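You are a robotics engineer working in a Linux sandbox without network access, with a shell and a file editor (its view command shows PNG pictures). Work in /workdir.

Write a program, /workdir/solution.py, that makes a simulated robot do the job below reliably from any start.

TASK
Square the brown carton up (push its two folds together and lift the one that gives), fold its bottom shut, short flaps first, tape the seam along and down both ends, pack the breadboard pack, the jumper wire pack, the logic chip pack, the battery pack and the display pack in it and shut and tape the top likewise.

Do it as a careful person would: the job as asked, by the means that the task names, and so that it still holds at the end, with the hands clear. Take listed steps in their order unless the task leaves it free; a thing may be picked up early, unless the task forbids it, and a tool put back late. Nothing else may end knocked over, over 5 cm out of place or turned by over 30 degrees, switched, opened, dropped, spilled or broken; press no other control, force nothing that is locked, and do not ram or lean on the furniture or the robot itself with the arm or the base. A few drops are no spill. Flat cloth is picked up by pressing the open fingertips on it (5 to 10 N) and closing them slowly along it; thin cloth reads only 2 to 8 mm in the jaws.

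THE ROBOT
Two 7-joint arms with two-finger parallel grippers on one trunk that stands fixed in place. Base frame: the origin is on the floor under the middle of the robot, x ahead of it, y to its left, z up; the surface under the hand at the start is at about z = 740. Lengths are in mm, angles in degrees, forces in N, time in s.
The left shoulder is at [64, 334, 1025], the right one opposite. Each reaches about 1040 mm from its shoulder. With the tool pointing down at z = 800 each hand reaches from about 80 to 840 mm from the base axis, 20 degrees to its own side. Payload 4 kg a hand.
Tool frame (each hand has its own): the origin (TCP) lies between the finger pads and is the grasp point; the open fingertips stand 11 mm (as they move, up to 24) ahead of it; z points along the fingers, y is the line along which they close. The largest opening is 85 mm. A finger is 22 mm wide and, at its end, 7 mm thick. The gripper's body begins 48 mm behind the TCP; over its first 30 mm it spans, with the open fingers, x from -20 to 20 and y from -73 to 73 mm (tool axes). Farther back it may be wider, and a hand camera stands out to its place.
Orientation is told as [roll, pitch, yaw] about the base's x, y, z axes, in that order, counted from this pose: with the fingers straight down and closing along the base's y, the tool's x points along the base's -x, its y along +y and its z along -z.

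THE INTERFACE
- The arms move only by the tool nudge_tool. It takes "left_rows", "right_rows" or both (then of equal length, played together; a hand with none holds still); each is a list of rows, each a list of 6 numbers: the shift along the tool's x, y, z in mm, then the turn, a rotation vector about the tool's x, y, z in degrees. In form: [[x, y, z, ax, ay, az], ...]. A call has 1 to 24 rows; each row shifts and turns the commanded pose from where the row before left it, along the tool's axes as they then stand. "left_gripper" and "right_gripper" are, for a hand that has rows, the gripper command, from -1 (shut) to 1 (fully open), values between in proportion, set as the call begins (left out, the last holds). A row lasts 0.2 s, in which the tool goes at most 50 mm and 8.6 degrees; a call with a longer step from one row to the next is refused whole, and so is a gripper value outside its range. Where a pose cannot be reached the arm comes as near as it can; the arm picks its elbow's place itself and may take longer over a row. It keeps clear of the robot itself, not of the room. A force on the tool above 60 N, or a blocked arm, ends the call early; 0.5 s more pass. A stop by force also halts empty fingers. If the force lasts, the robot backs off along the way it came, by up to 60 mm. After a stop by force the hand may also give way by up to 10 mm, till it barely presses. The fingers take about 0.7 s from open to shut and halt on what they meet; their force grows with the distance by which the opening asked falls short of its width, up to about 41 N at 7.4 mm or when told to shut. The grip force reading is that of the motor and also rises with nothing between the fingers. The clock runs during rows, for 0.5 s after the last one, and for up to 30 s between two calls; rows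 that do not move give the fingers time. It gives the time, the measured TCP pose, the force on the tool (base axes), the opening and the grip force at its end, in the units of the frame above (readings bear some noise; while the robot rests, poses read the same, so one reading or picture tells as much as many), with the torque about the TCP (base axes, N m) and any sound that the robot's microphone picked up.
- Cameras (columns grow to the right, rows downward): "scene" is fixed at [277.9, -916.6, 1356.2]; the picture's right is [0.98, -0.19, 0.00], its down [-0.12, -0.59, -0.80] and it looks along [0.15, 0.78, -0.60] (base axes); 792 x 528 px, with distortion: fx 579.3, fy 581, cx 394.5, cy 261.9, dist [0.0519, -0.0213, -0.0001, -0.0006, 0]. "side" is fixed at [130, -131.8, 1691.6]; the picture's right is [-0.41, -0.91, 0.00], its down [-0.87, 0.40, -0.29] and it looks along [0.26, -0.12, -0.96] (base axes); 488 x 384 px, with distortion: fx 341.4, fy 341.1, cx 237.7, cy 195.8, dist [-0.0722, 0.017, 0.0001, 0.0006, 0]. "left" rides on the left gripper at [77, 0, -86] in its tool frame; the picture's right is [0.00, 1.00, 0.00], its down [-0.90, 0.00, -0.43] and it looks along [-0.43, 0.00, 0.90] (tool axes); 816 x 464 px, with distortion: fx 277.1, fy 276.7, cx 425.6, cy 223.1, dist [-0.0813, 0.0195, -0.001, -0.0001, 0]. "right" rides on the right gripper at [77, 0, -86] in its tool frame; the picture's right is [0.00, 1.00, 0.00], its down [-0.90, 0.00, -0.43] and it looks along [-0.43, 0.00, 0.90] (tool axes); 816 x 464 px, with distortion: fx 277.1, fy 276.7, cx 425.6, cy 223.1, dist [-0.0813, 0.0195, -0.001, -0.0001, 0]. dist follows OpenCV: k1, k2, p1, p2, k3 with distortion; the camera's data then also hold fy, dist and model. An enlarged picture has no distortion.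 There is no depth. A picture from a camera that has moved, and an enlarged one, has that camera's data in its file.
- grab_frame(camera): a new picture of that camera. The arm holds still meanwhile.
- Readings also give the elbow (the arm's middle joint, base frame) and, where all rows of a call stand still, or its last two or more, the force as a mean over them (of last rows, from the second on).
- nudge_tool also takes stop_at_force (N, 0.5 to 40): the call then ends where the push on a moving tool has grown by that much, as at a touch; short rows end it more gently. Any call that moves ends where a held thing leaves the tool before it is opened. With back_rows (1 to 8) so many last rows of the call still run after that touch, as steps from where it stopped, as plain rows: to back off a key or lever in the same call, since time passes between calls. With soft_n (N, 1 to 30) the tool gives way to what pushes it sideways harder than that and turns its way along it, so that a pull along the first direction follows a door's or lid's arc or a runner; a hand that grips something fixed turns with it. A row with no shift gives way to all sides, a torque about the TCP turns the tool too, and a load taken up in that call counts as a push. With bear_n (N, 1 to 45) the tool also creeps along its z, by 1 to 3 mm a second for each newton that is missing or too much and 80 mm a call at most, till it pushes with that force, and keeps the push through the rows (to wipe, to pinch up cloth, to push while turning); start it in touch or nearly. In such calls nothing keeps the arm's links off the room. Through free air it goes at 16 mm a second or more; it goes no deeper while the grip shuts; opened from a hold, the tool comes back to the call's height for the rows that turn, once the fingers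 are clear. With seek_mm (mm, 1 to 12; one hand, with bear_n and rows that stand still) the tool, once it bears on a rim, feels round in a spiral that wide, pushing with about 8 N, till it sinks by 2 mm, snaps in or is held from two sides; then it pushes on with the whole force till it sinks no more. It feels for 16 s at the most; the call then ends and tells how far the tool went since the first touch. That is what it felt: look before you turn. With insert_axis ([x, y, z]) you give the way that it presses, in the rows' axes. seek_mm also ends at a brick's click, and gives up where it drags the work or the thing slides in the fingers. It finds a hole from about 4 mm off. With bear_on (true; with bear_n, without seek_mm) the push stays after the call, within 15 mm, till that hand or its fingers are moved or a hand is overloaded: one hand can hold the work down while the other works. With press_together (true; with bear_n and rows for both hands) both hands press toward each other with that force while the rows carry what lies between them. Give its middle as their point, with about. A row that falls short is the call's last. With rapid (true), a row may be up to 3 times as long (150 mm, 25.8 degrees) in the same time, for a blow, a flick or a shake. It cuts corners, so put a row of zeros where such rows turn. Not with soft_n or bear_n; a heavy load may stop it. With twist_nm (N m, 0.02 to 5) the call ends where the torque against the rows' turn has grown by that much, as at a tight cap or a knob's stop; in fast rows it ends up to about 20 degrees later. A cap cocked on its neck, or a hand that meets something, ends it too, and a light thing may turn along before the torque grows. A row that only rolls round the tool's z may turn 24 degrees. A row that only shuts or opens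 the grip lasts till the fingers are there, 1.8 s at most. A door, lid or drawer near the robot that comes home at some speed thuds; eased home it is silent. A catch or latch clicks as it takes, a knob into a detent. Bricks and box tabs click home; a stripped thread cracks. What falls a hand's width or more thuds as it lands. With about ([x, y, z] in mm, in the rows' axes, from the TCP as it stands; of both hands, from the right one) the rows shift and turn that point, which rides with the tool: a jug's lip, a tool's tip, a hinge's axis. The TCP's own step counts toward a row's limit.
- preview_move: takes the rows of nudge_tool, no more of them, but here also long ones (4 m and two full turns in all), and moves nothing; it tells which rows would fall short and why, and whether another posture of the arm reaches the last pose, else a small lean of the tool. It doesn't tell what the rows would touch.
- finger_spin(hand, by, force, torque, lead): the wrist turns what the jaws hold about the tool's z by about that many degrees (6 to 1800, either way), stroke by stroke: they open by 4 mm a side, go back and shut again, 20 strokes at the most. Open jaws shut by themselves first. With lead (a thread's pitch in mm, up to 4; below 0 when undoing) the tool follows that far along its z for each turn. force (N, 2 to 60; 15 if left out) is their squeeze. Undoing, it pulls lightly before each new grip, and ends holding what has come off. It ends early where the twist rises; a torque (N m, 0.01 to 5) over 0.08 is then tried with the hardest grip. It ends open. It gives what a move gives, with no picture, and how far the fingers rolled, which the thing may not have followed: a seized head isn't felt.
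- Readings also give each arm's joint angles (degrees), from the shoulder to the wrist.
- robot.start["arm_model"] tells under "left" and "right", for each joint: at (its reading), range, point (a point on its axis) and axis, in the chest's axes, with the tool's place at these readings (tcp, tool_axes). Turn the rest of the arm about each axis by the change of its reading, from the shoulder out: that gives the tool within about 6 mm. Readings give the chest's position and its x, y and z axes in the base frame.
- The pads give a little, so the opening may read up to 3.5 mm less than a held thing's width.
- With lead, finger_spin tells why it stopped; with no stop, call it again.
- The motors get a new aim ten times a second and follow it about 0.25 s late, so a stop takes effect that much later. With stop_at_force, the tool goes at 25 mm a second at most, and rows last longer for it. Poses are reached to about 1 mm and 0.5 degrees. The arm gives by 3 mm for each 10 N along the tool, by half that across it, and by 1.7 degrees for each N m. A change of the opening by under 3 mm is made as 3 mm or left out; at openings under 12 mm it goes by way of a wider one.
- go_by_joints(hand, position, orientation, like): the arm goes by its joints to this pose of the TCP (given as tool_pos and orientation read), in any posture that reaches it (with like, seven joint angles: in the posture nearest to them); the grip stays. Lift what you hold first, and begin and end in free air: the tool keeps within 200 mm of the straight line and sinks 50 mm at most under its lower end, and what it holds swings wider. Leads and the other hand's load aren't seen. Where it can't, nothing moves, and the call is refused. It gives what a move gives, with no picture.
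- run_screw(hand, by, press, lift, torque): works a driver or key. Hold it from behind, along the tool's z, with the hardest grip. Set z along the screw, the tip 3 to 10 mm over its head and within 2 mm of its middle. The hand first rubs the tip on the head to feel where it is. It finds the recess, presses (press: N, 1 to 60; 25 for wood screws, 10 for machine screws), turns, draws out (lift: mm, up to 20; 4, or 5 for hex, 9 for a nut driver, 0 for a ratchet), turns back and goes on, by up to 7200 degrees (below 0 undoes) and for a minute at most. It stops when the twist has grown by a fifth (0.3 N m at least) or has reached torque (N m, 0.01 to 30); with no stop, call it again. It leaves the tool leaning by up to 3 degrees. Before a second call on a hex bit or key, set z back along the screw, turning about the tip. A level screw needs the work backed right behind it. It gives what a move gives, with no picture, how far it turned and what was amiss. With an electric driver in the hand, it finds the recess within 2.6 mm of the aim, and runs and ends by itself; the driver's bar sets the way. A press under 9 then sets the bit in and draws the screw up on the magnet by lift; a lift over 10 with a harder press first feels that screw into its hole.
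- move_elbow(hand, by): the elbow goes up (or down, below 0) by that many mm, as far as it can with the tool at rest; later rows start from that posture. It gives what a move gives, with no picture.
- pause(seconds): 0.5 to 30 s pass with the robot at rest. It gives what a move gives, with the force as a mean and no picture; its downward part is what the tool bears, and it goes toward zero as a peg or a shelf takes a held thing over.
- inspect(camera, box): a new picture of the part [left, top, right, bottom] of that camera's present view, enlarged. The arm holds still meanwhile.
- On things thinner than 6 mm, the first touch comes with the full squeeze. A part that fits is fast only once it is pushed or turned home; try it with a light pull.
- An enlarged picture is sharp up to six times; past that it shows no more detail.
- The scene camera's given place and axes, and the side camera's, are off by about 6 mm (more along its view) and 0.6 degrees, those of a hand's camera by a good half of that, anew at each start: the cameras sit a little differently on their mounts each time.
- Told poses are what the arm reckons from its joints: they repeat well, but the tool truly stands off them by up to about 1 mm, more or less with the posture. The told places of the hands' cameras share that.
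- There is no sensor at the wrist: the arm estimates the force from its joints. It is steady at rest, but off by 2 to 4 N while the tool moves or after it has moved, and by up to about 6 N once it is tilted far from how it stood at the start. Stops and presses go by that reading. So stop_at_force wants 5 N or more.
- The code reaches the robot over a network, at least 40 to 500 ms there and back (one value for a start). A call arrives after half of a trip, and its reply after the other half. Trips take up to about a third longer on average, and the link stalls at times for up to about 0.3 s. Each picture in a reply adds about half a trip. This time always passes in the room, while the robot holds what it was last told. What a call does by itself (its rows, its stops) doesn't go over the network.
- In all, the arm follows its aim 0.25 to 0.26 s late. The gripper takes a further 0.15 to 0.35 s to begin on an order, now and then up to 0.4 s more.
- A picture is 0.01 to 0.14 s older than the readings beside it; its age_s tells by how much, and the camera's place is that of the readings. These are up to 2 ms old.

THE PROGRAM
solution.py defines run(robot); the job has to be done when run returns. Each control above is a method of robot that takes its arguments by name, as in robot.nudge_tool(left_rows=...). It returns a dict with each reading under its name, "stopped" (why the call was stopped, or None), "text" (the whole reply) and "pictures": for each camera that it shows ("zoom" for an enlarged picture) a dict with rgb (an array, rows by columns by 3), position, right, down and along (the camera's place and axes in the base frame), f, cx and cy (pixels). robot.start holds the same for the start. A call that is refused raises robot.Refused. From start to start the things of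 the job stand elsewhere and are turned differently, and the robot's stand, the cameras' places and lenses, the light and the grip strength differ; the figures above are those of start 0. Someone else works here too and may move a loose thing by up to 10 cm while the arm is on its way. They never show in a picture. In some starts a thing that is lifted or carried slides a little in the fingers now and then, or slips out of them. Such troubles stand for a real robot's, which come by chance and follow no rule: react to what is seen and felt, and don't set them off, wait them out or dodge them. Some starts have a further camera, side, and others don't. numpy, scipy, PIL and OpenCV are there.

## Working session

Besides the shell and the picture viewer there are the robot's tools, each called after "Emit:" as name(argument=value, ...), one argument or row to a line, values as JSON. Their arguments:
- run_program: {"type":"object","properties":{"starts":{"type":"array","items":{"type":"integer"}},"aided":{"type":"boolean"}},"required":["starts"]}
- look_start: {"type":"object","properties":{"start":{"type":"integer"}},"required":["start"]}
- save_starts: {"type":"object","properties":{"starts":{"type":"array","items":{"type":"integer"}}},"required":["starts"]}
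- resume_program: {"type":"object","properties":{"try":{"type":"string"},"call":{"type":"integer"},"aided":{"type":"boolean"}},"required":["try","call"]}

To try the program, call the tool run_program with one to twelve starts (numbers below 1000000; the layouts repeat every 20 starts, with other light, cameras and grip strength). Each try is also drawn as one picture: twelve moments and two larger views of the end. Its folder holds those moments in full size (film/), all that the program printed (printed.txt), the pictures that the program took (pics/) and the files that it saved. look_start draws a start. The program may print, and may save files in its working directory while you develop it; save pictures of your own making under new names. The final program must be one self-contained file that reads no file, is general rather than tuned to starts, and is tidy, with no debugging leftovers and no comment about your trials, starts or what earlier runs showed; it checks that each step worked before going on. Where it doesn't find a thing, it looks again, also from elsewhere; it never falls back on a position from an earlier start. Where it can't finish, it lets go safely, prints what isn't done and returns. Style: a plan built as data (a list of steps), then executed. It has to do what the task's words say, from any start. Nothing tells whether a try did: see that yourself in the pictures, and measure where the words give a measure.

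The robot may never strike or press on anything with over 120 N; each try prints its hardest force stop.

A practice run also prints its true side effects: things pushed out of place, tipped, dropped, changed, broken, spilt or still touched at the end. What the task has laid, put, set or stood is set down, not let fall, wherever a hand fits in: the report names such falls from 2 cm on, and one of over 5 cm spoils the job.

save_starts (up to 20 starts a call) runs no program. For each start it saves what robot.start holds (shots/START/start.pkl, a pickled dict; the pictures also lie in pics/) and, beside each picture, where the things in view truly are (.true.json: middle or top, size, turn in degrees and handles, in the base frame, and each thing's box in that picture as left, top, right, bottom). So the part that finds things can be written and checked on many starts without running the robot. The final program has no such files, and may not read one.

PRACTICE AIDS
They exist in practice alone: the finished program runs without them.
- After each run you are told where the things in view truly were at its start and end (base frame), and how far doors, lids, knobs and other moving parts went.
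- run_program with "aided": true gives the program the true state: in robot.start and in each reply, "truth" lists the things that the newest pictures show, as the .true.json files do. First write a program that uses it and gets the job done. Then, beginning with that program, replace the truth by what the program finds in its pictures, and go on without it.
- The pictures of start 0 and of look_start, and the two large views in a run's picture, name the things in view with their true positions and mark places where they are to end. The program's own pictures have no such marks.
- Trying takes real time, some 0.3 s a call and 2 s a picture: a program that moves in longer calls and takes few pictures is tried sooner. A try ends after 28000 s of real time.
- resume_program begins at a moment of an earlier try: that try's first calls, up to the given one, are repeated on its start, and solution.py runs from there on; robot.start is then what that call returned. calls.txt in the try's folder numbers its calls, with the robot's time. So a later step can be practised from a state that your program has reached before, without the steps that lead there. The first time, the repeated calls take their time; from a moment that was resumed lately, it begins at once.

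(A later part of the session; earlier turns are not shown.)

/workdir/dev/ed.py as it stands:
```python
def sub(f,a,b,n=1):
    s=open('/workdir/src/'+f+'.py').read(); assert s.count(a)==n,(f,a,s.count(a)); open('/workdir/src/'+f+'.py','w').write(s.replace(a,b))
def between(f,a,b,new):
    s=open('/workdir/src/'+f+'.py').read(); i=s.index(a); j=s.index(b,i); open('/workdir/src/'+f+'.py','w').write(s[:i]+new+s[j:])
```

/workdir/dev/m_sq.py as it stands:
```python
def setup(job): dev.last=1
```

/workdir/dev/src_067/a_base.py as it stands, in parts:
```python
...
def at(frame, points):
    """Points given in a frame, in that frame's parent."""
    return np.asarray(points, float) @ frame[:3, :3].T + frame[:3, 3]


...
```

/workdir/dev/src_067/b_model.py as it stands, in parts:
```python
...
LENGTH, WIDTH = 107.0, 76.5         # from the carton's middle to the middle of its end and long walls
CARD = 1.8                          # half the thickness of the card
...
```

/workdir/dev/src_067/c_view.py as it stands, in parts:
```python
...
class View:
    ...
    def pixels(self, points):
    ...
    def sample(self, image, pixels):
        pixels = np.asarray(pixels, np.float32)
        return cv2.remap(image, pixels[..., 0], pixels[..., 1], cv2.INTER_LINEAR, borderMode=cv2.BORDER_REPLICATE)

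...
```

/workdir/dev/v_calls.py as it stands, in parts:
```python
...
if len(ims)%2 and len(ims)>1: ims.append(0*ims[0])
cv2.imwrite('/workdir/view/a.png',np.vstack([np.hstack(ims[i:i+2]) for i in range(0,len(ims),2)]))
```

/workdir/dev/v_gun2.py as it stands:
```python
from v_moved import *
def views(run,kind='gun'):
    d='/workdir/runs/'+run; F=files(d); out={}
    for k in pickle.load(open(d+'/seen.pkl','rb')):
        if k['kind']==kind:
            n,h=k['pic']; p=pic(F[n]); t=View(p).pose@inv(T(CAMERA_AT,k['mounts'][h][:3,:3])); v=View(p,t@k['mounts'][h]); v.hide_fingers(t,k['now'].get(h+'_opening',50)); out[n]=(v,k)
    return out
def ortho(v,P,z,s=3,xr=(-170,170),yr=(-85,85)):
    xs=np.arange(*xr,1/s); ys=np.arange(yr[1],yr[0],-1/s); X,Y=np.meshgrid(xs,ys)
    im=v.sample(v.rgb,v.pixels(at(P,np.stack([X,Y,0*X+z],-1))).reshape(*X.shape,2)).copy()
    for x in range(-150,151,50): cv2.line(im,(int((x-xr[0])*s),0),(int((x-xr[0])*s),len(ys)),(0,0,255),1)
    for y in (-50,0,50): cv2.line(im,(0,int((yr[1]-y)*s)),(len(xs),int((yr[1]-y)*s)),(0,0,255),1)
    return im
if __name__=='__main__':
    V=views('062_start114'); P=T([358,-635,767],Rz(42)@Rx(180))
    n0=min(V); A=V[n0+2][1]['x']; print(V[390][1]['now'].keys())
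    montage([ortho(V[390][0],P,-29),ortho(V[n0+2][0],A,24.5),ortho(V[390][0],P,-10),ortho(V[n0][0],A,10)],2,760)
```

```bash
cd /workdir; grep -h "leant" runs/067_start*/log.txt | cut -c1-150 | head; grep -B9 -A4 "TROUBLE" runs/067_start132/log.txt | cut -c1-215; cat > dev/v_tape.py <<'EOF'
"""v_tape.py RUN...: the three tape checks of both ends, unfolded"""
from v_gun2 import *
import glob,os
rows=[]
for run in sys.argv[1:]:
    V=views(run,'tape'); ims=[]
    for n,(v,k) in V.items():
        top,end,share=k['x']
        if end: P=np.stack(np.meshgrid(np.arange(-60,60),[end*(LENGTH+CARD)],np.arange(0,-96,-1),indexing='ij'),-1)[:,0].transpose(1,0,2)
        else: P=np.stack(np.meshgrid(np.arange(-48,48),np.arange(-115,115),[0],indexing='ij'),-1)[:,:,0]
        im=v.sample(v.rgb,v.pixels(at(top,P)).reshape(*P.shape[:2],2)).astype(float); ims.append(np.clip(im*150/np.percentile(im[...,0],70),0,255).astype(np.uint8)); ims.append(np.full((96,3,3),255,np.uint8))
    im=np.hstack(ims); cv2.putText(im,run[-3:],(2,12),0,.45,(255,255,0),1); rows.append(im)
W=max(r.shape[1] for r in rows); cv2.imwrite('/workdir/view/a.png',np.vstack([np.pad(r,((0,3),(0,W-r.shape[1]),(0,0))) for r in rows])[...,::-1])
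EOF
./py dev/v_tape.py $(ls runs | grep 067_)
```

```text
laid #22 t45 |l d(0.0,0.0,0.0) F(2,1,2) w85 |r d(0.0,0.0,0.0) F(-1,0,-2) w22 M-0.38 R(24.3,-345.6,-362.2) |  (0.5,0.0)
  gun #25 (482.1,-710.6) -0 up(0.0,0.0,10.0)
  carton #28 0 of 0.73/0.99 at (417.8,-341.9) yaw -16.4 moved (0.1,-0.2) skew -86.3 flaps [ 0. -0. -0.  0.]
down #34 t65 |l d(0.4,0.5,0.2) F(-0,1,0) w44 |r d(0.2,-0.2,0.8) F(0,0,1) w44 | 
straight #35 t68 |l d(2.5,3.6,0.4) F(4,6,1) w44 |r d(-0.3,-3.3,2.1) F(-1,-6,-1) w44 | 
a30 #36 t72 |l d(2.8,6.2,-0.2) F(1,10,3) w44 |r d(0.1,-3.7,2.9) F(-1,-6,2) w44 | 
a45 #37 t74 |l d(0.7,3.4,-2.1) F(0,5,1) w44 |r d(0.1,-1.9,1.7) F(-0,-3,1) w44 | 
a100 #38 t76 |l d(2.8,6.2,-1.1) F(2,10,1) w44 |r d(1.6,1.4,17.0) F(-1,2,42) w46 | 
  TXT#39 stopped in row 3 (right hand): the force on the tool passed its limit at 60 N (the readings are from after the stop); the commanded pose is now the measured one
TROUBLE the arm was stopped: stopped in row 3 (right hand): the force on the tool passed its limit at 60 N (the readings are from after the stop); the commanded pose is now the measured one ['square_carton:1306', 'm
trouble #39 t78 |l d(0.0,0.0,0.0) F(0,4,1) w44 |r d(0.0,0.0,0.0) F(-0,-1,2) w44 |  [37.3, 55.7, -11.8, 82.7, -31.6, 28.3, -98.3] [27.1, 30.1, 13.2, 114.0, 38.2, 61.9, -138.5]
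  carton #46 0 of 0.84/0.97 0.29/0.80 0.83/0.97 0.37/0.80 at (415.1,-375.2) yaw -8.0 moved (-2.4,-31.5) skew -46.7 flaps [ 0.  0.  0. -0.]
down #51 t99 |l d(0.1,0.2,0.5) F(0,0,0) w44 |r d(-0.6,1.1,-0.4) F(0,1,1) w44 | 
straight #51 t99 |l d(0.1,0.2,0.5) F(0,0,0) w44 |r d(-0.6,1.1,-0.4) F(0,1,1) w44 | 
```

View /workdir/view/a.png

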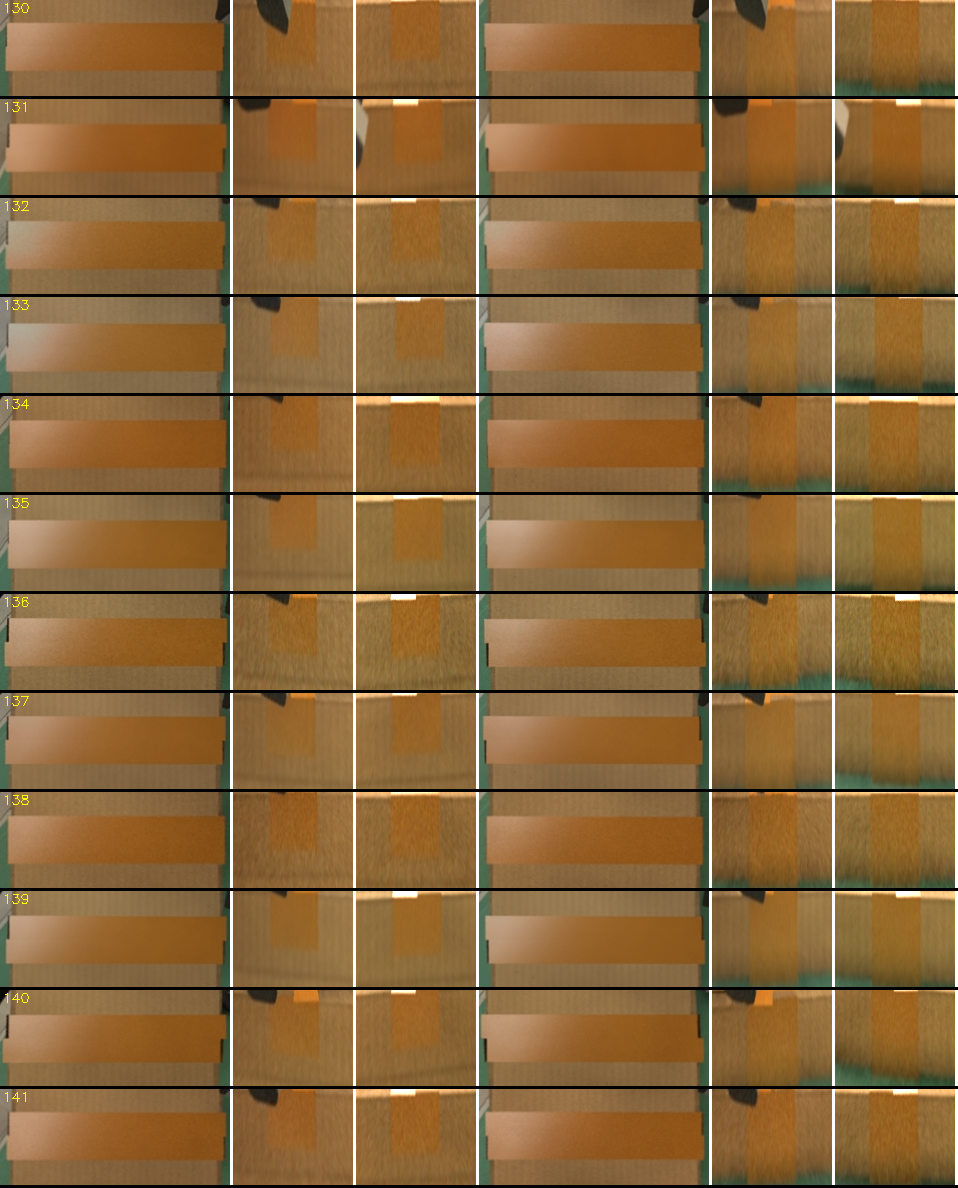

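```bash
cd /workdir && for r in runs/067_start* runs/062_start*; do echo -n "${r#runs/} "; grep -h -m4 "^a45\|^a100\|^a110\|^a130" $r/log.txt | sed -E 's/#[0-9]+ t[0-9]+ //; s/\|l d\([^)]*\) //; s/ w[0-9]+ \|r//; s/ w[0-9]+ \|.*//' | tail -3 | tr '\n' ' '; echo; done | cut -c1-175
```

```text
067_start130 a100 F(-1,7,0) d(0.1,-1.8,3.3) F(-1,-7,10) a110 F(-0,1,-1) d(0.2,-0.8,1.4) F(-3,-4,4) a130 F(1,1,0) d(0.3,-0.0,-0.7) F(-2,-4,2) 
067_start131 a100 F(-4,7,-1) d(1.6,-1.5,2.1) F(-0,-4,5) a110 F(0,1,-0) d(1.3,1.2,1.2) F(-1,-0,2) a130 F(-2,0,-0) d(1.1,0.9,-2.1) F(-1,-2,2) 
067_start132 a100 F(2,10,1) d(1.6,1.4,17.0) F(-1,2,42) a45 F(0,4,1) d(-0.2,-0.3,0.8) F(-0,-3,3) a100 F(1,8,1) d(0.2,-1.4,3.3) F(-0,-4,8) 
067_start133 a100 F(-1,4,-2) d(1.2,-1.9,3.1) F(-2,-5,8) a110 F(-1,-0,-1) d(1.7,0.1,2.1) F(-3,-2,6) a130 F(-1,-1,-1) d(1.2,0.5,0.1) F(-2,1,2) 
067_start134 a100 F(-0,4,-2) d(0.8,-0.6,3.0) F(-1,-5,7) a110 F(1,2,-4) d(0.9,0.1,2.0) F(-3,-2,3) a130 F(-0,-0,-1) d(0.6,-0.1,0.5) F(-2,-2,2) 
067_start135 a100 F(3,12,1) d(2.5,0.5,16.8) F(-1,-0,40) a110 F(2,2,-1) d(1.4,-0.2,2.0) F(0,-2,4) a130 F(1,0,-1) d(1.7,-0.1,0.1) F(1,-2,2) 
067_start136 a100 F(-1,4,-1) d(2.3,-2.6,0.9) F(2,-7,7) a110 F(0,0,-1) d(2.1,-0.1,-0.1) F(1,-2,4) a130 F(3,-1,0) d(1.6,0.7,-2.5) F(0,-1,1) 
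067_start137 a100 F(1,4,-0) d(0.8,-2.3,3.6) F(0,-5,9) a110 F(0,1,-3) d(0.3,-0.2,1.9) F(-0,-2,6) a130 F(2,-1,-0) d(-0.4,0.2,-0.1) F(2,-1,3) 
067_start138 a100 F(-1,5,-1) d(-0.2,-2.3,3.6) F(0,-6,11) a110 F(-1,2,-2) d(-0.0,-0.5,1.9) F(0,-4,5) a130 F(-1,-1,0) d(-0.4,-0.5,-0.6) F(0,-3,-0) 
067_start139 a100 F(1,12,1) d(1.6,0.8,17.3) F(-2,-4,39) a110 F(-1,9,-1) d(-0.6,-1.4,2.5) F(0,-7,7) a130 F(-0,1,1) d(-0.2,0.8,-0.5) F(-1,-3,-0) 
067_start140 a100 F(-1,8,-1) d(0.2,-1.7,3.3) F(0,-4,6) a110 F(-0,3,-2) d(0.2,0.4,2.1) F(-0,1,6) a130 F(0,-1,0) d(-0.1,0.4,-0.3) F(-0,1,1) 
067_start141 a100 F(-0,4,-1) d(0.6,-2.9,4.0) F(1,-4,6) a110 F(-0,2,-2) d(0.5,-1.3,3.0) F(0,-1,5) a130 F(1,1,-1) d(0.2,0.3,0.8) F(1,-2,1) 
062_start110 a100 F(-1,6,-2) d(-0.2,-2.0,4.1) F(0,-3,8) a110 F(0,2,-4) d(-0.5,-0.3,3.0) F(-1,-0,6) a130 F(-1,0,-3) d(-0.8,-0.0,0.8) F(-0,-1,-0) 
062_start111 a100 F(-2,5,-1) d(1.3,-3.5,2.9) F(2,-7,7) a110 F(-2,1,-1) d(0.6,-1.1,2.3) F(1,-2,7) a130 F(-0,1,-0) d(-0.2,-0.1,-0.3) F(0,-1,2) 
062_start112 a100 F(0,10,-1) d(1.7,1.2,16.7) F(-1,-1,43) a110 F(0,2,-2) d(0.2,0.1,1.2) F(1,-1,5) a130 F(1,1,0) d(0.4,0.2,0.7) F(2,-2,3) 
062_start113 a100 F(-1,4,0) d(0.7,-2.3,3.8) F(1,-5,8) a110 F(-1,1,-0) d(0.1,-0.8,2.4) F(-1,-2,4) a130 F(-1,-1,1) d(-1.0,-0.2,0.2) F(-1,-2,-0) 
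062_start114 a100 F(1,6,2) d(1.9,-2.4,3.5) F(1,-7,8) a110 F(1,3,0) d(2.2,0.2,1.1) F(0,-2,5) a130 F(-1,-1,1) d(2.6,0.4,-0.1) F(3,-2,1) 
062_start115 a100 F(1,4,-1) d(2.6,-0.7,2.8) F(-1,-2,9) a110 F(-2,1,-1) d(2.0,0.0,1.5) F(1,-1,6) a130 F(-0,-0,-1) d(2.1,1.0,-0.5) F(-1,0,4) 
062_start116 a100 F(0,7,0) d(2.8,-2.8,2.0) F(2,-6,11) a110 F(2,2,0) d(2.7,-0.2,0.2) F(3,-2,5) a130 F(3,-0,1) d(2.6,0.1,-2.1) F(3,-2,3) 
062_start117 a100 F(-2,6,-1) d(1.2,-2.5,4.2) F(2,-3,6) a110 F(-1,3,-1) d(0.9,-1.0,2.7) F(0,0,4) a130 F(-2,2,0) d(0.3,-0.2,1.0) F(0,-1,1) 
062_start118 a100 F(-0,4,0) d(-0.2,-2.4,3.9) F(-1,-5,9) a110 F(-1,0,-2) d(-0.3,-0.5,2.7) F(-2,-3,7) a130 F(-0,1,1) d(-0.6,0.0,0.9) F(-0,-1,5) 
062_start119 a100 F(1,6,-1) d(0.3,-1.4,2.9) F(-1,-4,8) a110 F(0,4,-2) d(0.1,0.4,0.4) F(1,-2,4) a130 F(1,1,-1) d(0.6,1.0,-0.6) F(2,0,0) 
062_start124 a100 F(-3,7,-1) d(-0.2,-2.4,3.7) F(0,-4,8) a110 F(-0,1,-1) d(-0.1,-0.8,2.3) F(-2,0,5) a130 F(-1,-0,-1) d(-0.3,-0.2,0.8) F(0,0,3) 
062_start127 a100 F(1,5,1) d(-0.6,-2.5,3.6) F(-1,-4,7) a110 F(1,1,-0) d(-0.7,0.2,2.5) F(-0,-2,4) a130 F(2,-2,1) d(-0.6,-0.1,1.4) F(-1,-1,-1) 
```

```bash
cd /workdir && ls runs/067_start132/film | head -20; sed -n '37,41p' runs/067_start132/calls.txt; ls runs/067_start132/pics | sed -n '1,200p' | awk -F_ '$1>=30 && $1<=75' | grep png | tr '\n' ' '
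```

```text
00_0s.png
01_53s.png
02_120s.png
03_169s.png
04_244s.png
05_377s.png
06_428s.png
07_508s.png
08_564s.png
09_616s.png
10_725s.png
11_763s.png
37 73.7 s nudge_tool
38 76.5 s nudge_tool
39 77.6 s nudge_tool
40 77.6 s grab_frame
41 79.4 s nudge_tool
031_right.png 034_right.png 035_scene.png 040_scene.png 049_scene.png 056_left.png 057_scene.png 061_scene.png 
```

```bash
cd /workdir && cat > /tmp/v.py <<'EOF'
import cv2,numpy as np
a=[cv2.imread('/workdir/runs/067_start132/pics/%s.png'%n) for n in('049_scene',)]
im=a[0][130:400,250:610]; cv2.imwrite('/workdir/view/a.png',cv2.resize(im,None,fx=2.5,fy=2.5,interpolation=cv2.INTER_CUBIC))
EOF
./py /tmp/v.py; grep -E "^(3[5-9]) " runs/067_start132/joints.txt; for s in 132 135 139 134 130; do grep -h "^straight\|^a30\|^a45" runs/067_start$s/log.txt | head -3 | cut -c1-100; done; grep -l "^a100.*,1[0-9]\.[0-9]) F([-0-9,]*[0-9][0-9]) w" runs/0[45]*/log.txt | tr '\n' ' '
```

```text
35 l 58 58 14 66 -13 58 -125
35 r -31 37 0 118 0 25 -68
36 l 58 60 14 63 -14 60 -126
36 r -29 27 1 116 0 36 -68
37 l 55 56 10 70 -18 50 -120
37 r -23 23 4 116 4 40 -74
38 l 38 56 -11 82 -31 29 -99
38 r 26 29 13 114 38 61 -138
39 l 37 56 -12 83 -32 28 -98
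39 r 27 30 13 114 38 62 -138
straight #35 t68 |l d(2.5,3.6,0.4) F(4,6,1) w44 |r d(-0.3,-3.3,2.1) F(-1,-6,-1) w44 | 
a30 #36 t72 |l d(2.8,6.2,-0.2) F(1,10,3) w44 |r d(0.1,-3.7,2.9) F(-1,-6,2) w44 | 
a45 #37 t74 |l d(0.7,3.4,-2.1) F(0,5,1) w44 |r d(0.1,-1.9,1.7) F(-0,-3,1) w44 | 
straight #32 t66 |l d(1.5,4.6,-0.5) F(4,5,-1) w44 |r d(-0.5,-2.6,0.3) F(0,-6,1) w44 | 
a30 #33 t71 |l d(2.6,7.0,-0.8) F(3,11,1) w44 |r d(0.6,-3.7,0.4) F(-0,-8,2) w44 | 
a45 #34 t73 |l d(0.8,3.8,-0.8) F(2,6,-2) w44 |r d(1.2,-2.2,0.6) F(-0,-6,3) w44 | 
straight #32 t66 |l d(1.8,5.2,-0.6) F(2,6,1) w44 |r d(-1.1,-3.4,1.2) F(-1,-8,-1) w44 | 
a30 #33 t71 |l d(2.6,7.3,-0.8) F(2,9,1) w44 |r d(-0.5,-4.2,2.0) F(-2,-8,-0) w44 | 
a45 #34 t72 |l d(0.8,3.6,-1.8) F(-0,5,-2) w44 |r d(-0.7,-2.6,1.9) F(0,-6,0) w44 | 
straight #13 t36 |l d(0.3,4.8,-1.2) F(3,6,1) w44 |r d(1.1,-2.3,0.1) F(0,-7,0) w44 | 
a30 #14 t41 |l d(0.1,7.4,-1.2) F(-1,10,1) w44 |r d(1.4,-3.1,1.1) F(-1,-8,0) w44 | 
a45 #15 t42 |l d(-0.8,3.9,-1.8) F(0,6,-2) w44 |r d(1.2,-1.3,0.8) F(1,-4,0) w44 | 
straight #46 t76 |l d(-0.3,4.1,0.1) F(-3,8,3) w44 |r d(1.1,-4.0,0.5) F(-1,-7,0) w44 | 
a30 #47 t81 |l d(-0.4,6.1,-0.5) F(-3,11,5) w44 |r d(1.4,-4.4,1.8) F(0,-8,2) w44 | 
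a45 #48 t82 |l d(0.1,3.5,-2.0) F(-1,7,-1) w44 |r d(0.4,-2.2,1.3) F(-2,-6,4) w44 | 
```

View /workdir/view/a.png

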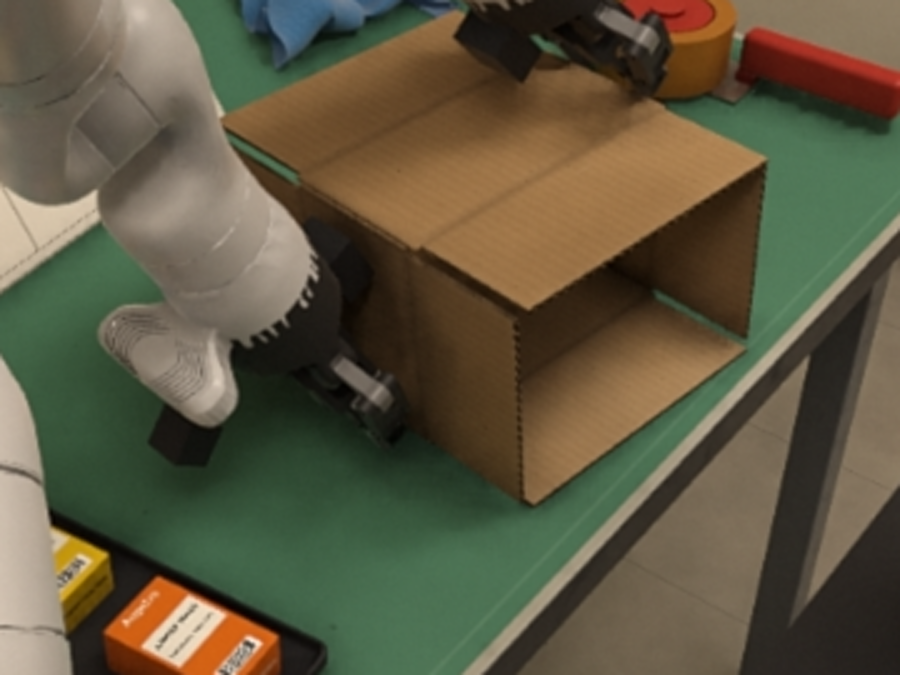

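```bash
cd /workdir && cat > /tmp/e1.py <<'EOF'
from ed import *
between('d_job','    (2, 22, 0, 0, 6, 0),','\n\n\ndef taping_yaw','''    (2, 22, 0, 0, 6, 0), (4, 25, 0, 0, 6, 0), (7, 22, 0, 0, 6, 0), (12, 16, 0, 0, 6, 0), (20, 10, 0, 0, 7, 0),
    (30, 6, 0, 0, 11, 0), (45, 2, 8, 4, 17, 0), (60, 2, 15, 10, 19, 0), (75, 2, 22, 15, 19, 0), (90, 2, 28, 24, 19, 0),
    (100, 1, 30, 42, 19, 5), (110, 1, 30, 47, 19, 9), (120, 1, 30, 47, 20, 9)], float)''')
EOF
./py /tmp/e1.py; printf 'def setup(job):\n    dev.last=1\n' > dev/m_sq.py; ./build dev/m_sq.py
```

```text
(no output)
```

Emit:
run_program(
  starts=[132,135,139,112,13],
  aided=true,
)

```text
start 132: the program ran to its end; ended at 101 s after 48 calls; force stops 0; side effects: none; picture: runs/068_start132/film.png
truly, at the start (base frame, mm): brown carton middle [438.0, -272.0, 742.0], turned -106.0 degrees; breadboard pack middle [383.0, 68.0, 753.0], turned -83.0 degrees; brown carton inside top [400.0, -261.0, 818.0], turned -106.0 degrees; jumper wire pack middle [384.0, -18.0, 758.0], turned -83.0 degrees; logic chip pack middle [497.0, 84.0, 756.0], turned -83.0 degrees; battery pack middle [486.0, -2.0, 757.0], turned -83.0 degrees; display pack middle [576.0, 9.0, 755.0], turned -83.0 degrees; orange resistor module middle [578.0, 198.0, 767.0], turned -90.0 degrees; link module middle [629.0, 198.0, 767.0], turned -90.0 degrees; black goods tray middle [467.0, 38.0, 746.0], turned -83.0 degrees; brown resistor module middle [578.0, 243.0, 767.0], turned -90.0 degrees; link module middle [629.0, 243.0, 767.0], turned -90.0 degrees; transistor module middle [680.0, 198.0, 767.0], turned -90.0 degrees; brown carton back top flap middle [476.0, -439.0, 751.0], turned to 0.0 degrees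 (shut 90.0, open 0.0); transistor module middle [578.0, 288.0, 767.0], turned -90.0 degrees; orange resistor module middle [680.0, 243.0, 767.0], turned -90.0 degrees
truly, at the end (base frame, mm): brown carton middle [419.0, -333.0, 742.0], turned -98.0 degrees; breadboard pack middle [383.0, 68.0, 753.0], turned -83.0 degrees; brown carton inside top [379.0, -328.0, 818.0], turned -98.0 degrees; jumper wire pack middle [384.0, -18.0, 758.0], turned -83.0 degrees; logic chip pack middle [497.0, 84.0, 756.0], turned -83.0 degrees; battery pack middle [486.0, -2.0, 757.0], turned -83.0 degrees; display pack middle [576.0, 9.0, 755.0], turned -83.0 degrees; brown carton back bottom flap middle [336.0, -319.0, 895.0], turned to 0.0 degrees (shut 90.0, open 0.0); brown carton back wall middle [419.0, -330.0, 895.0], turned to 88.9 degrees (shut 90.0, open 0.0); brown carton left bottom flap middle [354.0, -215.0, 819.0], turned to -0.0 degrees (shut 90.0, open 0.0); brown carton left wall middle [433.0, -226.0, 819.0], turned to 91.1 degrees (shut 90.0, open 0.0); brown carton back top flap middle [502.0, -342.0, 895.0], turned to 0.0 degrees (shut 90.0, open 0.0); brown carton right top flap middle [484.0, -449.0, 819.0], turned to -0.0 degrees (shut 90.0, open 0.0); brown carton left top flap middle [513.0, -237.0, 819.0], turned to -0.0 degrees (shut 90.0, open 0.0); brown carton right wall middle [404.0, -438.0, 819.0], turned to 91.1 degrees (shut 90.0, open 0.0); brown carton right bottom flap middle [325.0, -427.0, 819.0], turned to -0.0 degrees (shut 90.0, open 0.0)
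truly, parts that move: brown carton back top flap turns from 90 (shut) to 0 (open) degrees: 0 at the start, 0 to 0 on the way, 0 at the end; brown carton left bottom flap turns from 90 (shut) to 0 (open) degrees: 0 at the start, 0 to 0 on the way, -0 at the end; brown carton left wall turns from 90 (shut) to 0 (open) degrees: 2 at the start, 2 to 134.8 on the way, 91.1 at the end; brown carton front bottom flap turns from 90 (shut) to 0 (open) degrees: 0 at the start, 0 to 0.2 on the way, 0.2 at the end; brown carton back wall turns from 90 (shut) to 0 (open) degrees: 178 at the start, 45.2 to 178 on the way, 88.9 at the end; brown carton left top flap turns from 90 (shut) to 0 (open) degrees: 0 at the start, 0 to 0 on the way, -0 at the end; brown carton front top flap turns from 90 (shut) to 0 (open) degrees: 0 at the start, 0 to 0 on the way, 0 at the end; brown carton back bottom flap turns from 90 (shut) to 0 (open) degrees: 0 at the start, 0 to 0 on the way, 0 at the end
The carton is packed, and taped at the bottom and at the top.

start 135: the program ran to its end; ended at 108 s after 45 calls; force stops 0; side effects: none; picture: runs/068_start135/film.png
truly, at the start (base frame, mm): brown carton middle [471.0, -154.0, 742.0], turned -110.0 degrees; breadboard pack middle [387.0, 160.0, 753.0], turned -95.0 degrees; brown carton inside top [433.0, -141.0, 818.0], turned -110.0 degrees; jumper wire pack middle [370.0, 76.0, 758.0], turned -95.0 degrees; logic chip pack middle [502.0, 152.0, 756.0], turned -95.0 degrees; battery pack middle [473.0, 70.0, 757.0], turned -95.0 degrees; display pack middle [564.0, 63.0, 755.0], turned -95.0 degrees; black goods tray middle [463.0, 113.0, 746.0], turned -95.0 degrees; brown carton back wall middle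 [420.0, -295.0, 751.0], turned to 178.0 degrees (shut 90.0, open 0.0); brown carton back top flap middle [499.0, -323.0, 751.0], turned to 0.0 degrees (shut 90.0, open 0.0); brown carton right wall middle [410.0, -324.0, 744.0], turned to 2.0 degrees (shut 90.0, open 0.0); brown carton right top flap middle [486.0, -350.0, 744.0], turned to -0.0 degrees (shut 90.0, open 0.0); brown carton back bottom flap middle [341.0, -267.0, 751.0], turned to 0.0 degrees (shut 90.0, open 0.0); brown carton right bottom flap middle [335.0, -297.0, 744.0], turned to -0.0 degrees (shut 90.0, open 0.0); brown carton front top flap middle [550.0, -182.0, 742.0], turned to 0.0 degrees (shut 90.0, open 0.0); brown carton left wall middle [481.0, -126.0, 748.0], turned to 2.0 degrees (shut 90.0, open 0.0)
truly, at the end (base frame, mm): brown carton middle [443.0, -251.0, 742.0], turned -97.0 degrees; breadboard pack middle [387.0, 160.0, 753.0], turned -95.0 degrees; brown carton inside top [404.0, -245.0, 818.0], turned -97.0 degrees; jumper wire pack middle [370.0, 76.0, 758.0], turned -95.0 degrees; logic chip pack middle [502.0, 152.0, 756.0], turned -95.0 degrees; battery pack middle [473.0, 70.0, 757.0], turned -95.0 degrees; display pack middle [564.0, 63.0, 755.0], turned -95.0 degrees; brown carton back bottom flap middle [361.0, -235.0, 895.0], turned to 0.0 degrees (shut 90.0, open 0.0); brown carton back wall middle [444.0, -246.0, 895.0], turned to 88.5 degrees (shut 90.0, open 0.0); brown carton left bottom flap middle [378.0, -132.0, 819.0], turned to -0.0 degrees (shut 90.0, open 0.0); brown carton left wall middle [458.0, -142.0, 819.0], turned to 91.5 degrees (shut 90.0, open 0.0); brown carton back top flap middle [527.0, -257.0, 895.0], turned to 0.0 degrees (shut 90.0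, open 0.0); brown carton right top flap middle [509.0, -365.0, 819.0], turned to -0.0 degrees (shut 90.0, open 0.0); brown carton left top flap middle [537.0, -153.0, 819.0], turned to -0.0 degrees (shut 90.0, open 0.0); brown carton right wall middle [430.0, -354.0, 819.0], turned to 91.5 degrees (shut 90.0, open 0.0); red tape gun middle [480.0, -563.0, 769.0], turned 0.0 degrees
truly, parts that move: brown carton back wall turns from 90 (shut) to 0 (open) degrees: 178 at the start, 45.1 to 178 on the way, 88.5 at the end; brown carton back top flap turns from 90 (shut) to 0 (open) degrees: 0 at the start, 0 to 0 on the way, 0 at the end; brown carton right wall turns from 90 (shut) to 0 (open) degrees: 2 at the start, 2 to 134.9 on the way, 91.5 at the end; brown carton right top flap turns from 90 (shut) to 0 (open) degrees: -0 at the start, -0 to -0 on the way, -0 at the end; brown carton back bottom flap turns from 90 (shut) to 0 (open) degrees: 0 at the start, 0 to 0 on the way, 0 at the end; brown carton right bottom flap turns from 90 (shut) to 0 (open) degrees: -0 at the start, -0 to -0 on the way, -0 at the end; brown carton front top flap turns from 90 (shut) to 0 (open) degrees: 0 at the start, 0 to 0.1 on the way, 0.1 at the end; brown carton left wall turns from 90 (shut) to 0 (open) degrees: 2 at the start, 2 to 134.9 on the way, 91.5 at the end
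The carton is packed, and taped at the bottom and at the top.

start 139: the program ran to its end; ended at 101 s after 45 calls; force stops 0; side effects: none; picture: runs/068_start139/film.png
truly, at the start (base frame, mm): brown carton middle [480.0, -233.0, 742.0], turned -113.0 degrees; breadboard pack middle [434.0, 190.0, 753.0], turned -179.0 degrees; brown carton inside top [444.0, -217.0, 818.0], turned -113.0 degrees; jumper wire pack middle [349.0, 198.0, 758.0], turned -179.0 degrees; logic chip pack middle [439.0, 75.0, 756.0], turned -179.0 degrees; battery pack middle [354.0, 95.0, 757.0], turned -179.0 degrees; display pack middle [357.0, 4.0, 755.0], turned -179.0 degrees; brown carton back top flap middle [498.0, -404.0, 751.0], turned to 0.0 degrees (shut 90.0, open 0.0); brown carton right top flap middle [482.0, -430.0, 744.0], turned to -0.0 degrees (shut 90.0, open 0.0); brown carton back wall middle [421.0, -371.0, 751.0], turned to 178.0 degrees (shut 90.0, open 0.0); brown carton right wall middle [409.0, -399.0, 744.0], turned to 2.0 degrees (shut 90.0, open 0.0); black goods tray middle [396.0, 109.0, 746.0], turned -179.0 degrees; orange resistor module middle [528.0, 248.0, 767.0], turned -90.0 degrees; brown carton front top flap middle [557.0, -266.0, 742.0], turned to 0.0 degrees (shut 90.0, open 0.0); link module middle [579.0, 248.0, 767.0], turned -90.0 degrees; brown carton left top flap middle [566.0, -237.0, 748.0], turned to 0.0 degrees (shut 90.0, open 0.0)
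truly, at the end (base frame, mm): brown carton middle [452.0, -296.0, 742.0], turned -97.0 degrees; breadboard pack middle [434.0, 190.0, 753.0], turned -179.0 degrees; brown carton inside top [413.0, -291.0, 818.0], turned -97.0 degrees; jumper wire pack middle [349.0, 198.0, 758.0], turned -179.0 degrees; logic chip pack middle [439.0, 75.0, 756.0], turned -179.0 degrees; battery pack middle [354.0, 95.0, 757.0], turned -179.0 degrees; display pack middle [357.0, 4.0, 755.0], turned -179.0 degrees; brown carton back bottom flap middle [369.0, -281.0, 895.0], turned to 0.0 degrees (shut 90.0, open 0.0); brown carton back wall middle [453.0, -292.0, 895.0], turned to 88.5 degrees (shut 90.0, open 0.0); brown carton left bottom flap middle [387.0, -178.0, 819.0], turned to -0.0 degrees (shut 90.0, open 0.0); brown carton left wall middle [466.0, -188.0, 819.0], turned to 91.5 degrees (shut 90.0, open 0.0); brown carton back top flap middle [536.0, -303.0, 895.0], turned to 0.0 degrees (shut 90.0, open 0.0); brown carton right top flap middle [518.0, -410.0, 819.0], turned to -0.0 degrees (shut 90.0, open 0.0); brown carton left top flap middle [545.0, -198.0, 819.0], turned to -0.0 degrees (shut 90.0, open 0.0); brown carton right wall middle [439.0, -400.0, 819.0], turned to 91.5 degrees (shut 90.0, open 0.0); brown carton right bottom flap middle [359.0, -390.0, 819.0], turned to -0.0 degrees (shut 90.0, open 0.0)
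truly, parts that move: brown carton back top flap turns from 90 (shut) to 0 (open) degrees: 0 at the start, 0 to 0 on the way, 0 at the end; brown carton right top flap turns from 90 (shut) to 0 (open) degrees: -0 at the start, -0 to -0 on the way, -0 at the end; brown carton back wall turns from 90 (shut) to 0 (open) degrees: 178 at the start, 45 to 178 on the way, 88.5 at the end; brown carton right wall turns from 90 (shut) to 0 (open) degrees: 2 at the start, 2 to 135 on the way, 91.5 at the end; brown carton front top flap turns from 90 (shut) to 0 (open) degrees: 0 at the start, 0 to 0 on the way, 0 at the end; brown carton left top flap turns from 90 (shut) to 0 (open) degrees: 0 at the start, 0 to 0 on the way, -0 at the end; brown carton left bottom flap turns from 90 (shut) to 0 (open) degrees: 0 at the start, 0 to 0 on the way, -0 at the end; brown carton front bottom flap turns from 90 (shut) to 0 (open) degrees: 0 at the start, 0 to 0.1 on the way, 0.1 at the end
The carton is packed, and taped at the bottom and at the top.

start 112: the program ran to its end; ended at 103 s after 48 calls; force stops 0; side effects: none; picture: runs/068_start112/film.png
truly, at the start (base frame, mm): brown carton middle [438.0, -272.0, 742.0], turned -106.0 degrees; breadboard pack middle [383.0, 68.0, 753.0], turned -83.0 degrees; brown carton inside top [400.0, -261.0, 818.0], turned -106.0 degrees; jumper wire pack middle [384.0, -18.0, 758.0], turned -83.0 degrees; logic chip pack middle [497.0, 84.0, 756.0], turned -83.0 degrees; battery pack middle [486.0, -2.0, 757.0], turned -83.0 degrees; display pack middle [576.0, 9.0, 755.0], turned -83.0 degrees; brown carton back top flap middle [476.0, -440.0, 751.0], turned to 0.0 degrees (shut 90.0, open 0.0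); brown carton back wall middle [395.0, -416.0, 751.0], turned to 178.0 degrees (shut 90.0, open 0.0); brown carton right top flap middle [463.0, -467.0, 744.0], turned to -0.0 degrees (shut 90.0, open 0.0); brown carton front top flap middle [518.0, -296.0, 742.0], turned to 0.0 degrees (shut 90.0, open 0.0); brown carton left top flap middle [523.0, -266.0, 748.0], turned to 0.0 degrees (shut 90.0, open 0.0); brown carton right wall middle [387.0, -445.0, 744.0], turned to 2.0 degrees (shut 90.0, open 0.0); brown carton left wall middle [446.0, -243.0, 748.0], turned to 2.0 degrees (shut 90.0, open 0.0); black goods tray middle [467.0, 38.0, 746.0], turned -83.0 degrees; brown carton back bottom flap middle [315.0, -392.0, 751.0], turned to 0.0 degrees (shut 90.0, open 0.0)
truly, at the end (base frame, mm): brown carton middle [418.0, -340.0, 742.0], turned -98.0 degrees; breadboard pack middle [383.0, 68.0, 753.0], turned -83.0 degrees; brown carton inside top [379.0, -334.0, 818.0], turned -98.0 degrees; jumper wire pack middle [384.0, -18.0, 758.0], turned -83.0 degrees; logic chip pack middle [497.0, 84.0, 756.0], turned -83.0 degrees; battery pack middle [486.0, -2.0, 757.0], turned -83.0 degrees; display pack middle [576.0, 9.0, 755.0], turned -83.0 degrees; brown carton back bottom flap middle [336.0, -324.0, 895.0], turned to 0.0 degrees (shut 90.0, open 0.0); brown carton back wall middle [419.0, -336.0, 895.0], turned to 88.6 degrees (shut 90.0, open 0.0); brown carton left bottom flap middle [354.0, -221.0, 819.0], turned to -0.0 degrees (shut 90.0, open 0.0); brown carton left wall middle [433.0, -232.0, 819.0], turned to 91.4 degrees (shut 90.0, open 0.0); brown carton back top flap middle [502.0, -348.0, 895.0], turned to 0.0 degrees (shut 90.0, open 0.0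); brown carton right top flap middle [483.0, -455.0, 819.0], turned to -0.0 degrees (shut 90.0, open 0.0); brown carton left top flap middle [512.0, -243.0, 819.0], turned to -0.0 degrees (shut 90.0, open 0.0); brown carton right wall middle [403.0, -444.0, 819.0], turned to 91.4 degrees (shut 90.0, open 0.0); brown carton right bottom flap middle [324.0, -432.0, 819.0], turned to -0.0 degrees (shut 90.0, open 0.0)
truly, parts that move: brown carton back top flap turns from 90 (shut) to 0 (open) degrees: 0 at the start, 0 to 0 on the way, 0 at the end; brown carton back wall turns from 90 (shut) to 0 (open) degrees: 178 at the start, 45.1 to 178 on the way, 88.6 at the end; brown carton right top flap turns from 90 (shut) to 0 (open) degrees: -0 at the start, -0 to -0 on the way, -0 at the end; brown carton front top flap turns from 90 (shut) to 0 (open) degrees: 0 at the start, 0 to 0.1 on the way, 0.1 at the end; brown carton left top flap turns from 90 (shut) to 0 (open) degrees: 0 at the start, 0 to 0 on the way, -0 at the end; brown carton right wall turns from 90 (shut) to 0 (open) degrees: 2 at the start, 2 to 91.4 on the way, 91.4 at the end; brown carton left wall turns from 90 (shut) to 0 (open) degrees: 2 at the start, 2 to 134.9 on the way, 91.4 at the end; brown carton back bottom flap turns from 90 (shut) to 0 (open) degrees: 0 at the start, 0 to 0 on the way, 0 at the end
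The carton is packed, and taped at the bottom and at the top.

start 13: the program ran to its end; ended at 115 s after 45 calls; force stops 0; side effects: none; picture: runs/068_start13/film.png
truly, at the start (base frame, mm): brown carton middle [475.0, -192.0, 742.0], turned -86.0 degrees; breadboard pack middle [526.0, 26.0, 753.0], turned 85.0 degrees; brown carton inside top [435.0, -195.0, 818.0], turned -86.0 degrees; jumper wire pack middle [544.0, 110.0, 758.0], turned 85.0 degrees; logic chip pack middle [412.0, 35.0, 756.0], turned 85.0 degrees; battery pack middle [441.0, 117.0, 757.0], turned 85.0 degrees; display pack middle [351.0, 125.0, 755.0], turned 85.0 degrees; black goods tray middle [450.0, 74.0, 746.0], turned 85.0 degrees; brown carton back wall middle [486.0, -342.0, 751.0], turned to 178.0 degrees (shut 90.0, open 0.0); brown carton left wall middle [472.0, -162.0, 748.0], turned to 2.0 degrees (shut 90.0, open 0.0); brown carton back top flap middle [570.0, -336.0, 751.0], turned to 0.0 degrees (shut 90.0, open 0.0); brown carton back bottom flap middle [402.0, -348.0, 751.0], turned to 0.0 degrees (shut 90.0, open 0.0); brown carton front top flap middle [558.0, -186.0, 742.0], turned to 0.0 degrees (shut 90.0, open 0.0); brown carton front bottom flap middle [391.0, -199.0, 742.0], turned to 0.0 degrees (shut 90.0, open 0.0); brown carton left top flap middle [552.0, -156.0, 748.0], turned to 0.0 degrees (shut 90.0, open 0.0); brown carton left bottom flap middle [393.0, -168.0, 748.0], turned to 0.0 degrees (shut 90.0, open 0.0)
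truly, at the end (base frame, mm): brown carton middle [478.0, -253.0, 742.0], turned -85.0 degrees; breadboard pack middle [526.0, 26.0, 753.0], turned 85.0 degrees; brown carton inside top [439.0, -256.0, 818.0], turned -85.0 degrees; jumper wire pack middle [544.0, 110.0, 758.0], turned 85.0 degrees; logic chip pack middle [412.0, 35.0, 756.0], turned 85.0 degrees; battery pack middle [441.0, 117.0, 757.0], turned 85.0 degrees; display pack middle [351.0, 125.0, 755.0], turned 85.0 degrees; brown carton back wall middle [478.0, -248.0, 895.0], turned to 88.3 degrees (shut 90.0, open 0.0); brown carton back bottom flap middle [394.0, -255.0, 895.0], turned to 0.0 degrees (shut 90.0, open 0.0); brown carton left bottom flap middle [390.0, -151.0, 819.0], turned to -0.0 degrees (shut 90.0, open 0.0); brown carton left wall middle [470.0, -144.0, 819.0], turned to 91.7 degrees (shut 90.0, open 0.0); brown carton back top flap middle [562.0, -242.0, 895.0], turned to 0.0 degrees (shut 90.0, open 0.0); brown carton left top flap middle [549.0, -138.0, 819.0], turned to -0.0 degrees (shut 90.0, open 0.0); brown carton right top flap middle [567.0, -351.0, 819.0], turned to -0.0 degrees (shut 90.0, open 0.0); brown carton right wall middle [487.0, -357.0, 819.0], turned to 91.7 degrees (shut 90.0, open 0.0); brown carton right bottom flap middle [407.0, -364.0, 819.0], turned to -0.0 degrees (shut 90.0, open 0.0)
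truly, parts that move: brown carton back wall turns from 90 (shut) to 0 (open) degrees: 178 at the start, 45.1 to 178 on the way, 88.3 at the end; brown carton left wall turns from 90 (shut) to 0 (open) degrees: 2 at the start, 2 to 134.9 on the way, 91.7 at the end; brown carton back top flap turns from 90 (shut) to 0 (open) degrees: 0 at the start, 0 to 0 on the way, 0 at the end; brown carton back bottom flap turns from 90 (shut) to 0 (open) degrees: 0 at the start, 0 to 0 on the way, 0 at the end; brown carton front top flap turns from 90 (shut) to 0 (open) degrees: 0 at the start, 0 to 0.1 on the way, 0.1 at the end; brown carton front bottom flap turns from 90 (shut) to 0 (open) degrees: 0 at the start, 0 to 0.1 on the way, 0.1 at the end; brown carton left top flap turns from 90 (shut) to 0 (open) degrees: 0 at the start, 0 to 0 on the way, -0 at the end; brown carton left bottom flap turns from 90 (shut) to 0 (open) degrees: 0 at the start, 0 to 0 on the way, -0 at the end
The carton is packed, and taped at the bottom and at the top.
```

```bash
cd /workdir; for r in runs/068_start*; do echo -n "${r#runs/} "; grep -h -m4 "^a30\|^a45\|^a100\|^a110" $r/log.txt | sed -E 's/#[0-9]+ t[0-9]+ //; s/\|l d\([^)]*\) //; s/ w[0-9]+ \|r//; s/ w[0-9]+ \|.*(lw=[0-9]+).*/ \1/;s/ w[0-9]+ \|.*//' | tr '\n' ' '; echo; done | cut -c1-235
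```

```text
068_start112 a30 F(1,12,3) d(2.0,-4.4,2.5) F(-1,-10,1) lw=28 a45 F(0,10,-2) d(3.0,-3.5,2.9) F(0,-10,5) lw=40 a100 F(1,11,-0) d(6.5,1.7,17.6) F(1,-1,45) lw=96 a110 F(1,6,-1) d(-0.0,-1.8,0.7) F(2,-5,7) lw=118 
068_start13 a30 F(0,11,2) d(1.5,-4.9,1.7) F(1,-8,1) lw=28 a45 F(0,7,-2) d(1.1,-4.0,1.8) F(-1,-6,2) lw=40 a100 F(0,5,-3) d(1.5,-3.0,2.7) F(-3,-3,5) lw=102 a110 F(-1,0,-3) d(1.5,-0.8,2.4) F(-1,-0,6) lw=117 
068_start132 a30 F(3,10,2) d(-0.6,-4.9,2.3) F(-1,-9,1) lw=28 a45 F(0,6,-0) d(-0.4,-4.1,2.7) F(-1,-7,3) lw=40 a100 F(1,5,1) d(-0.6,-2.2,3.5) F(-1,-3,9) lw=104 a110 F(-0,3,1) d(-0.2,0.0,2.5) F(0,0,7) lw=118 
068_start135 a30 F(3,11,1) d(-0.2,-4.5,1.9) F(1,-8,4) lw=27 a45 F(3,10,-1) d(-0.1,-3.6,1.8) F(1,-6,3) lw=40 a100 F(3,8,0) d(1.2,-2.3,8.8) F(1,-8,21) lw=100 a110 F(1,0,-2) d(1.1,-1.0,2.0) F(-0,-2,4) lw=117 
068_start139 a30 F(2,12,3) d(0.2,-4.5,0.6) F(-0,-12,1) lw=28 a45 F(1,10,-2) d(0.0,-3.5,0.9) F(-1,-10,4) lw=40 a100 F(-1,9,-0) d(0.9,-0.8,1.9) F(-0,-9,8) lw=105 a110 F(-0,4,-0) d(0.7,1.8,-0.1) F(1,-4,3) lw=122 
```

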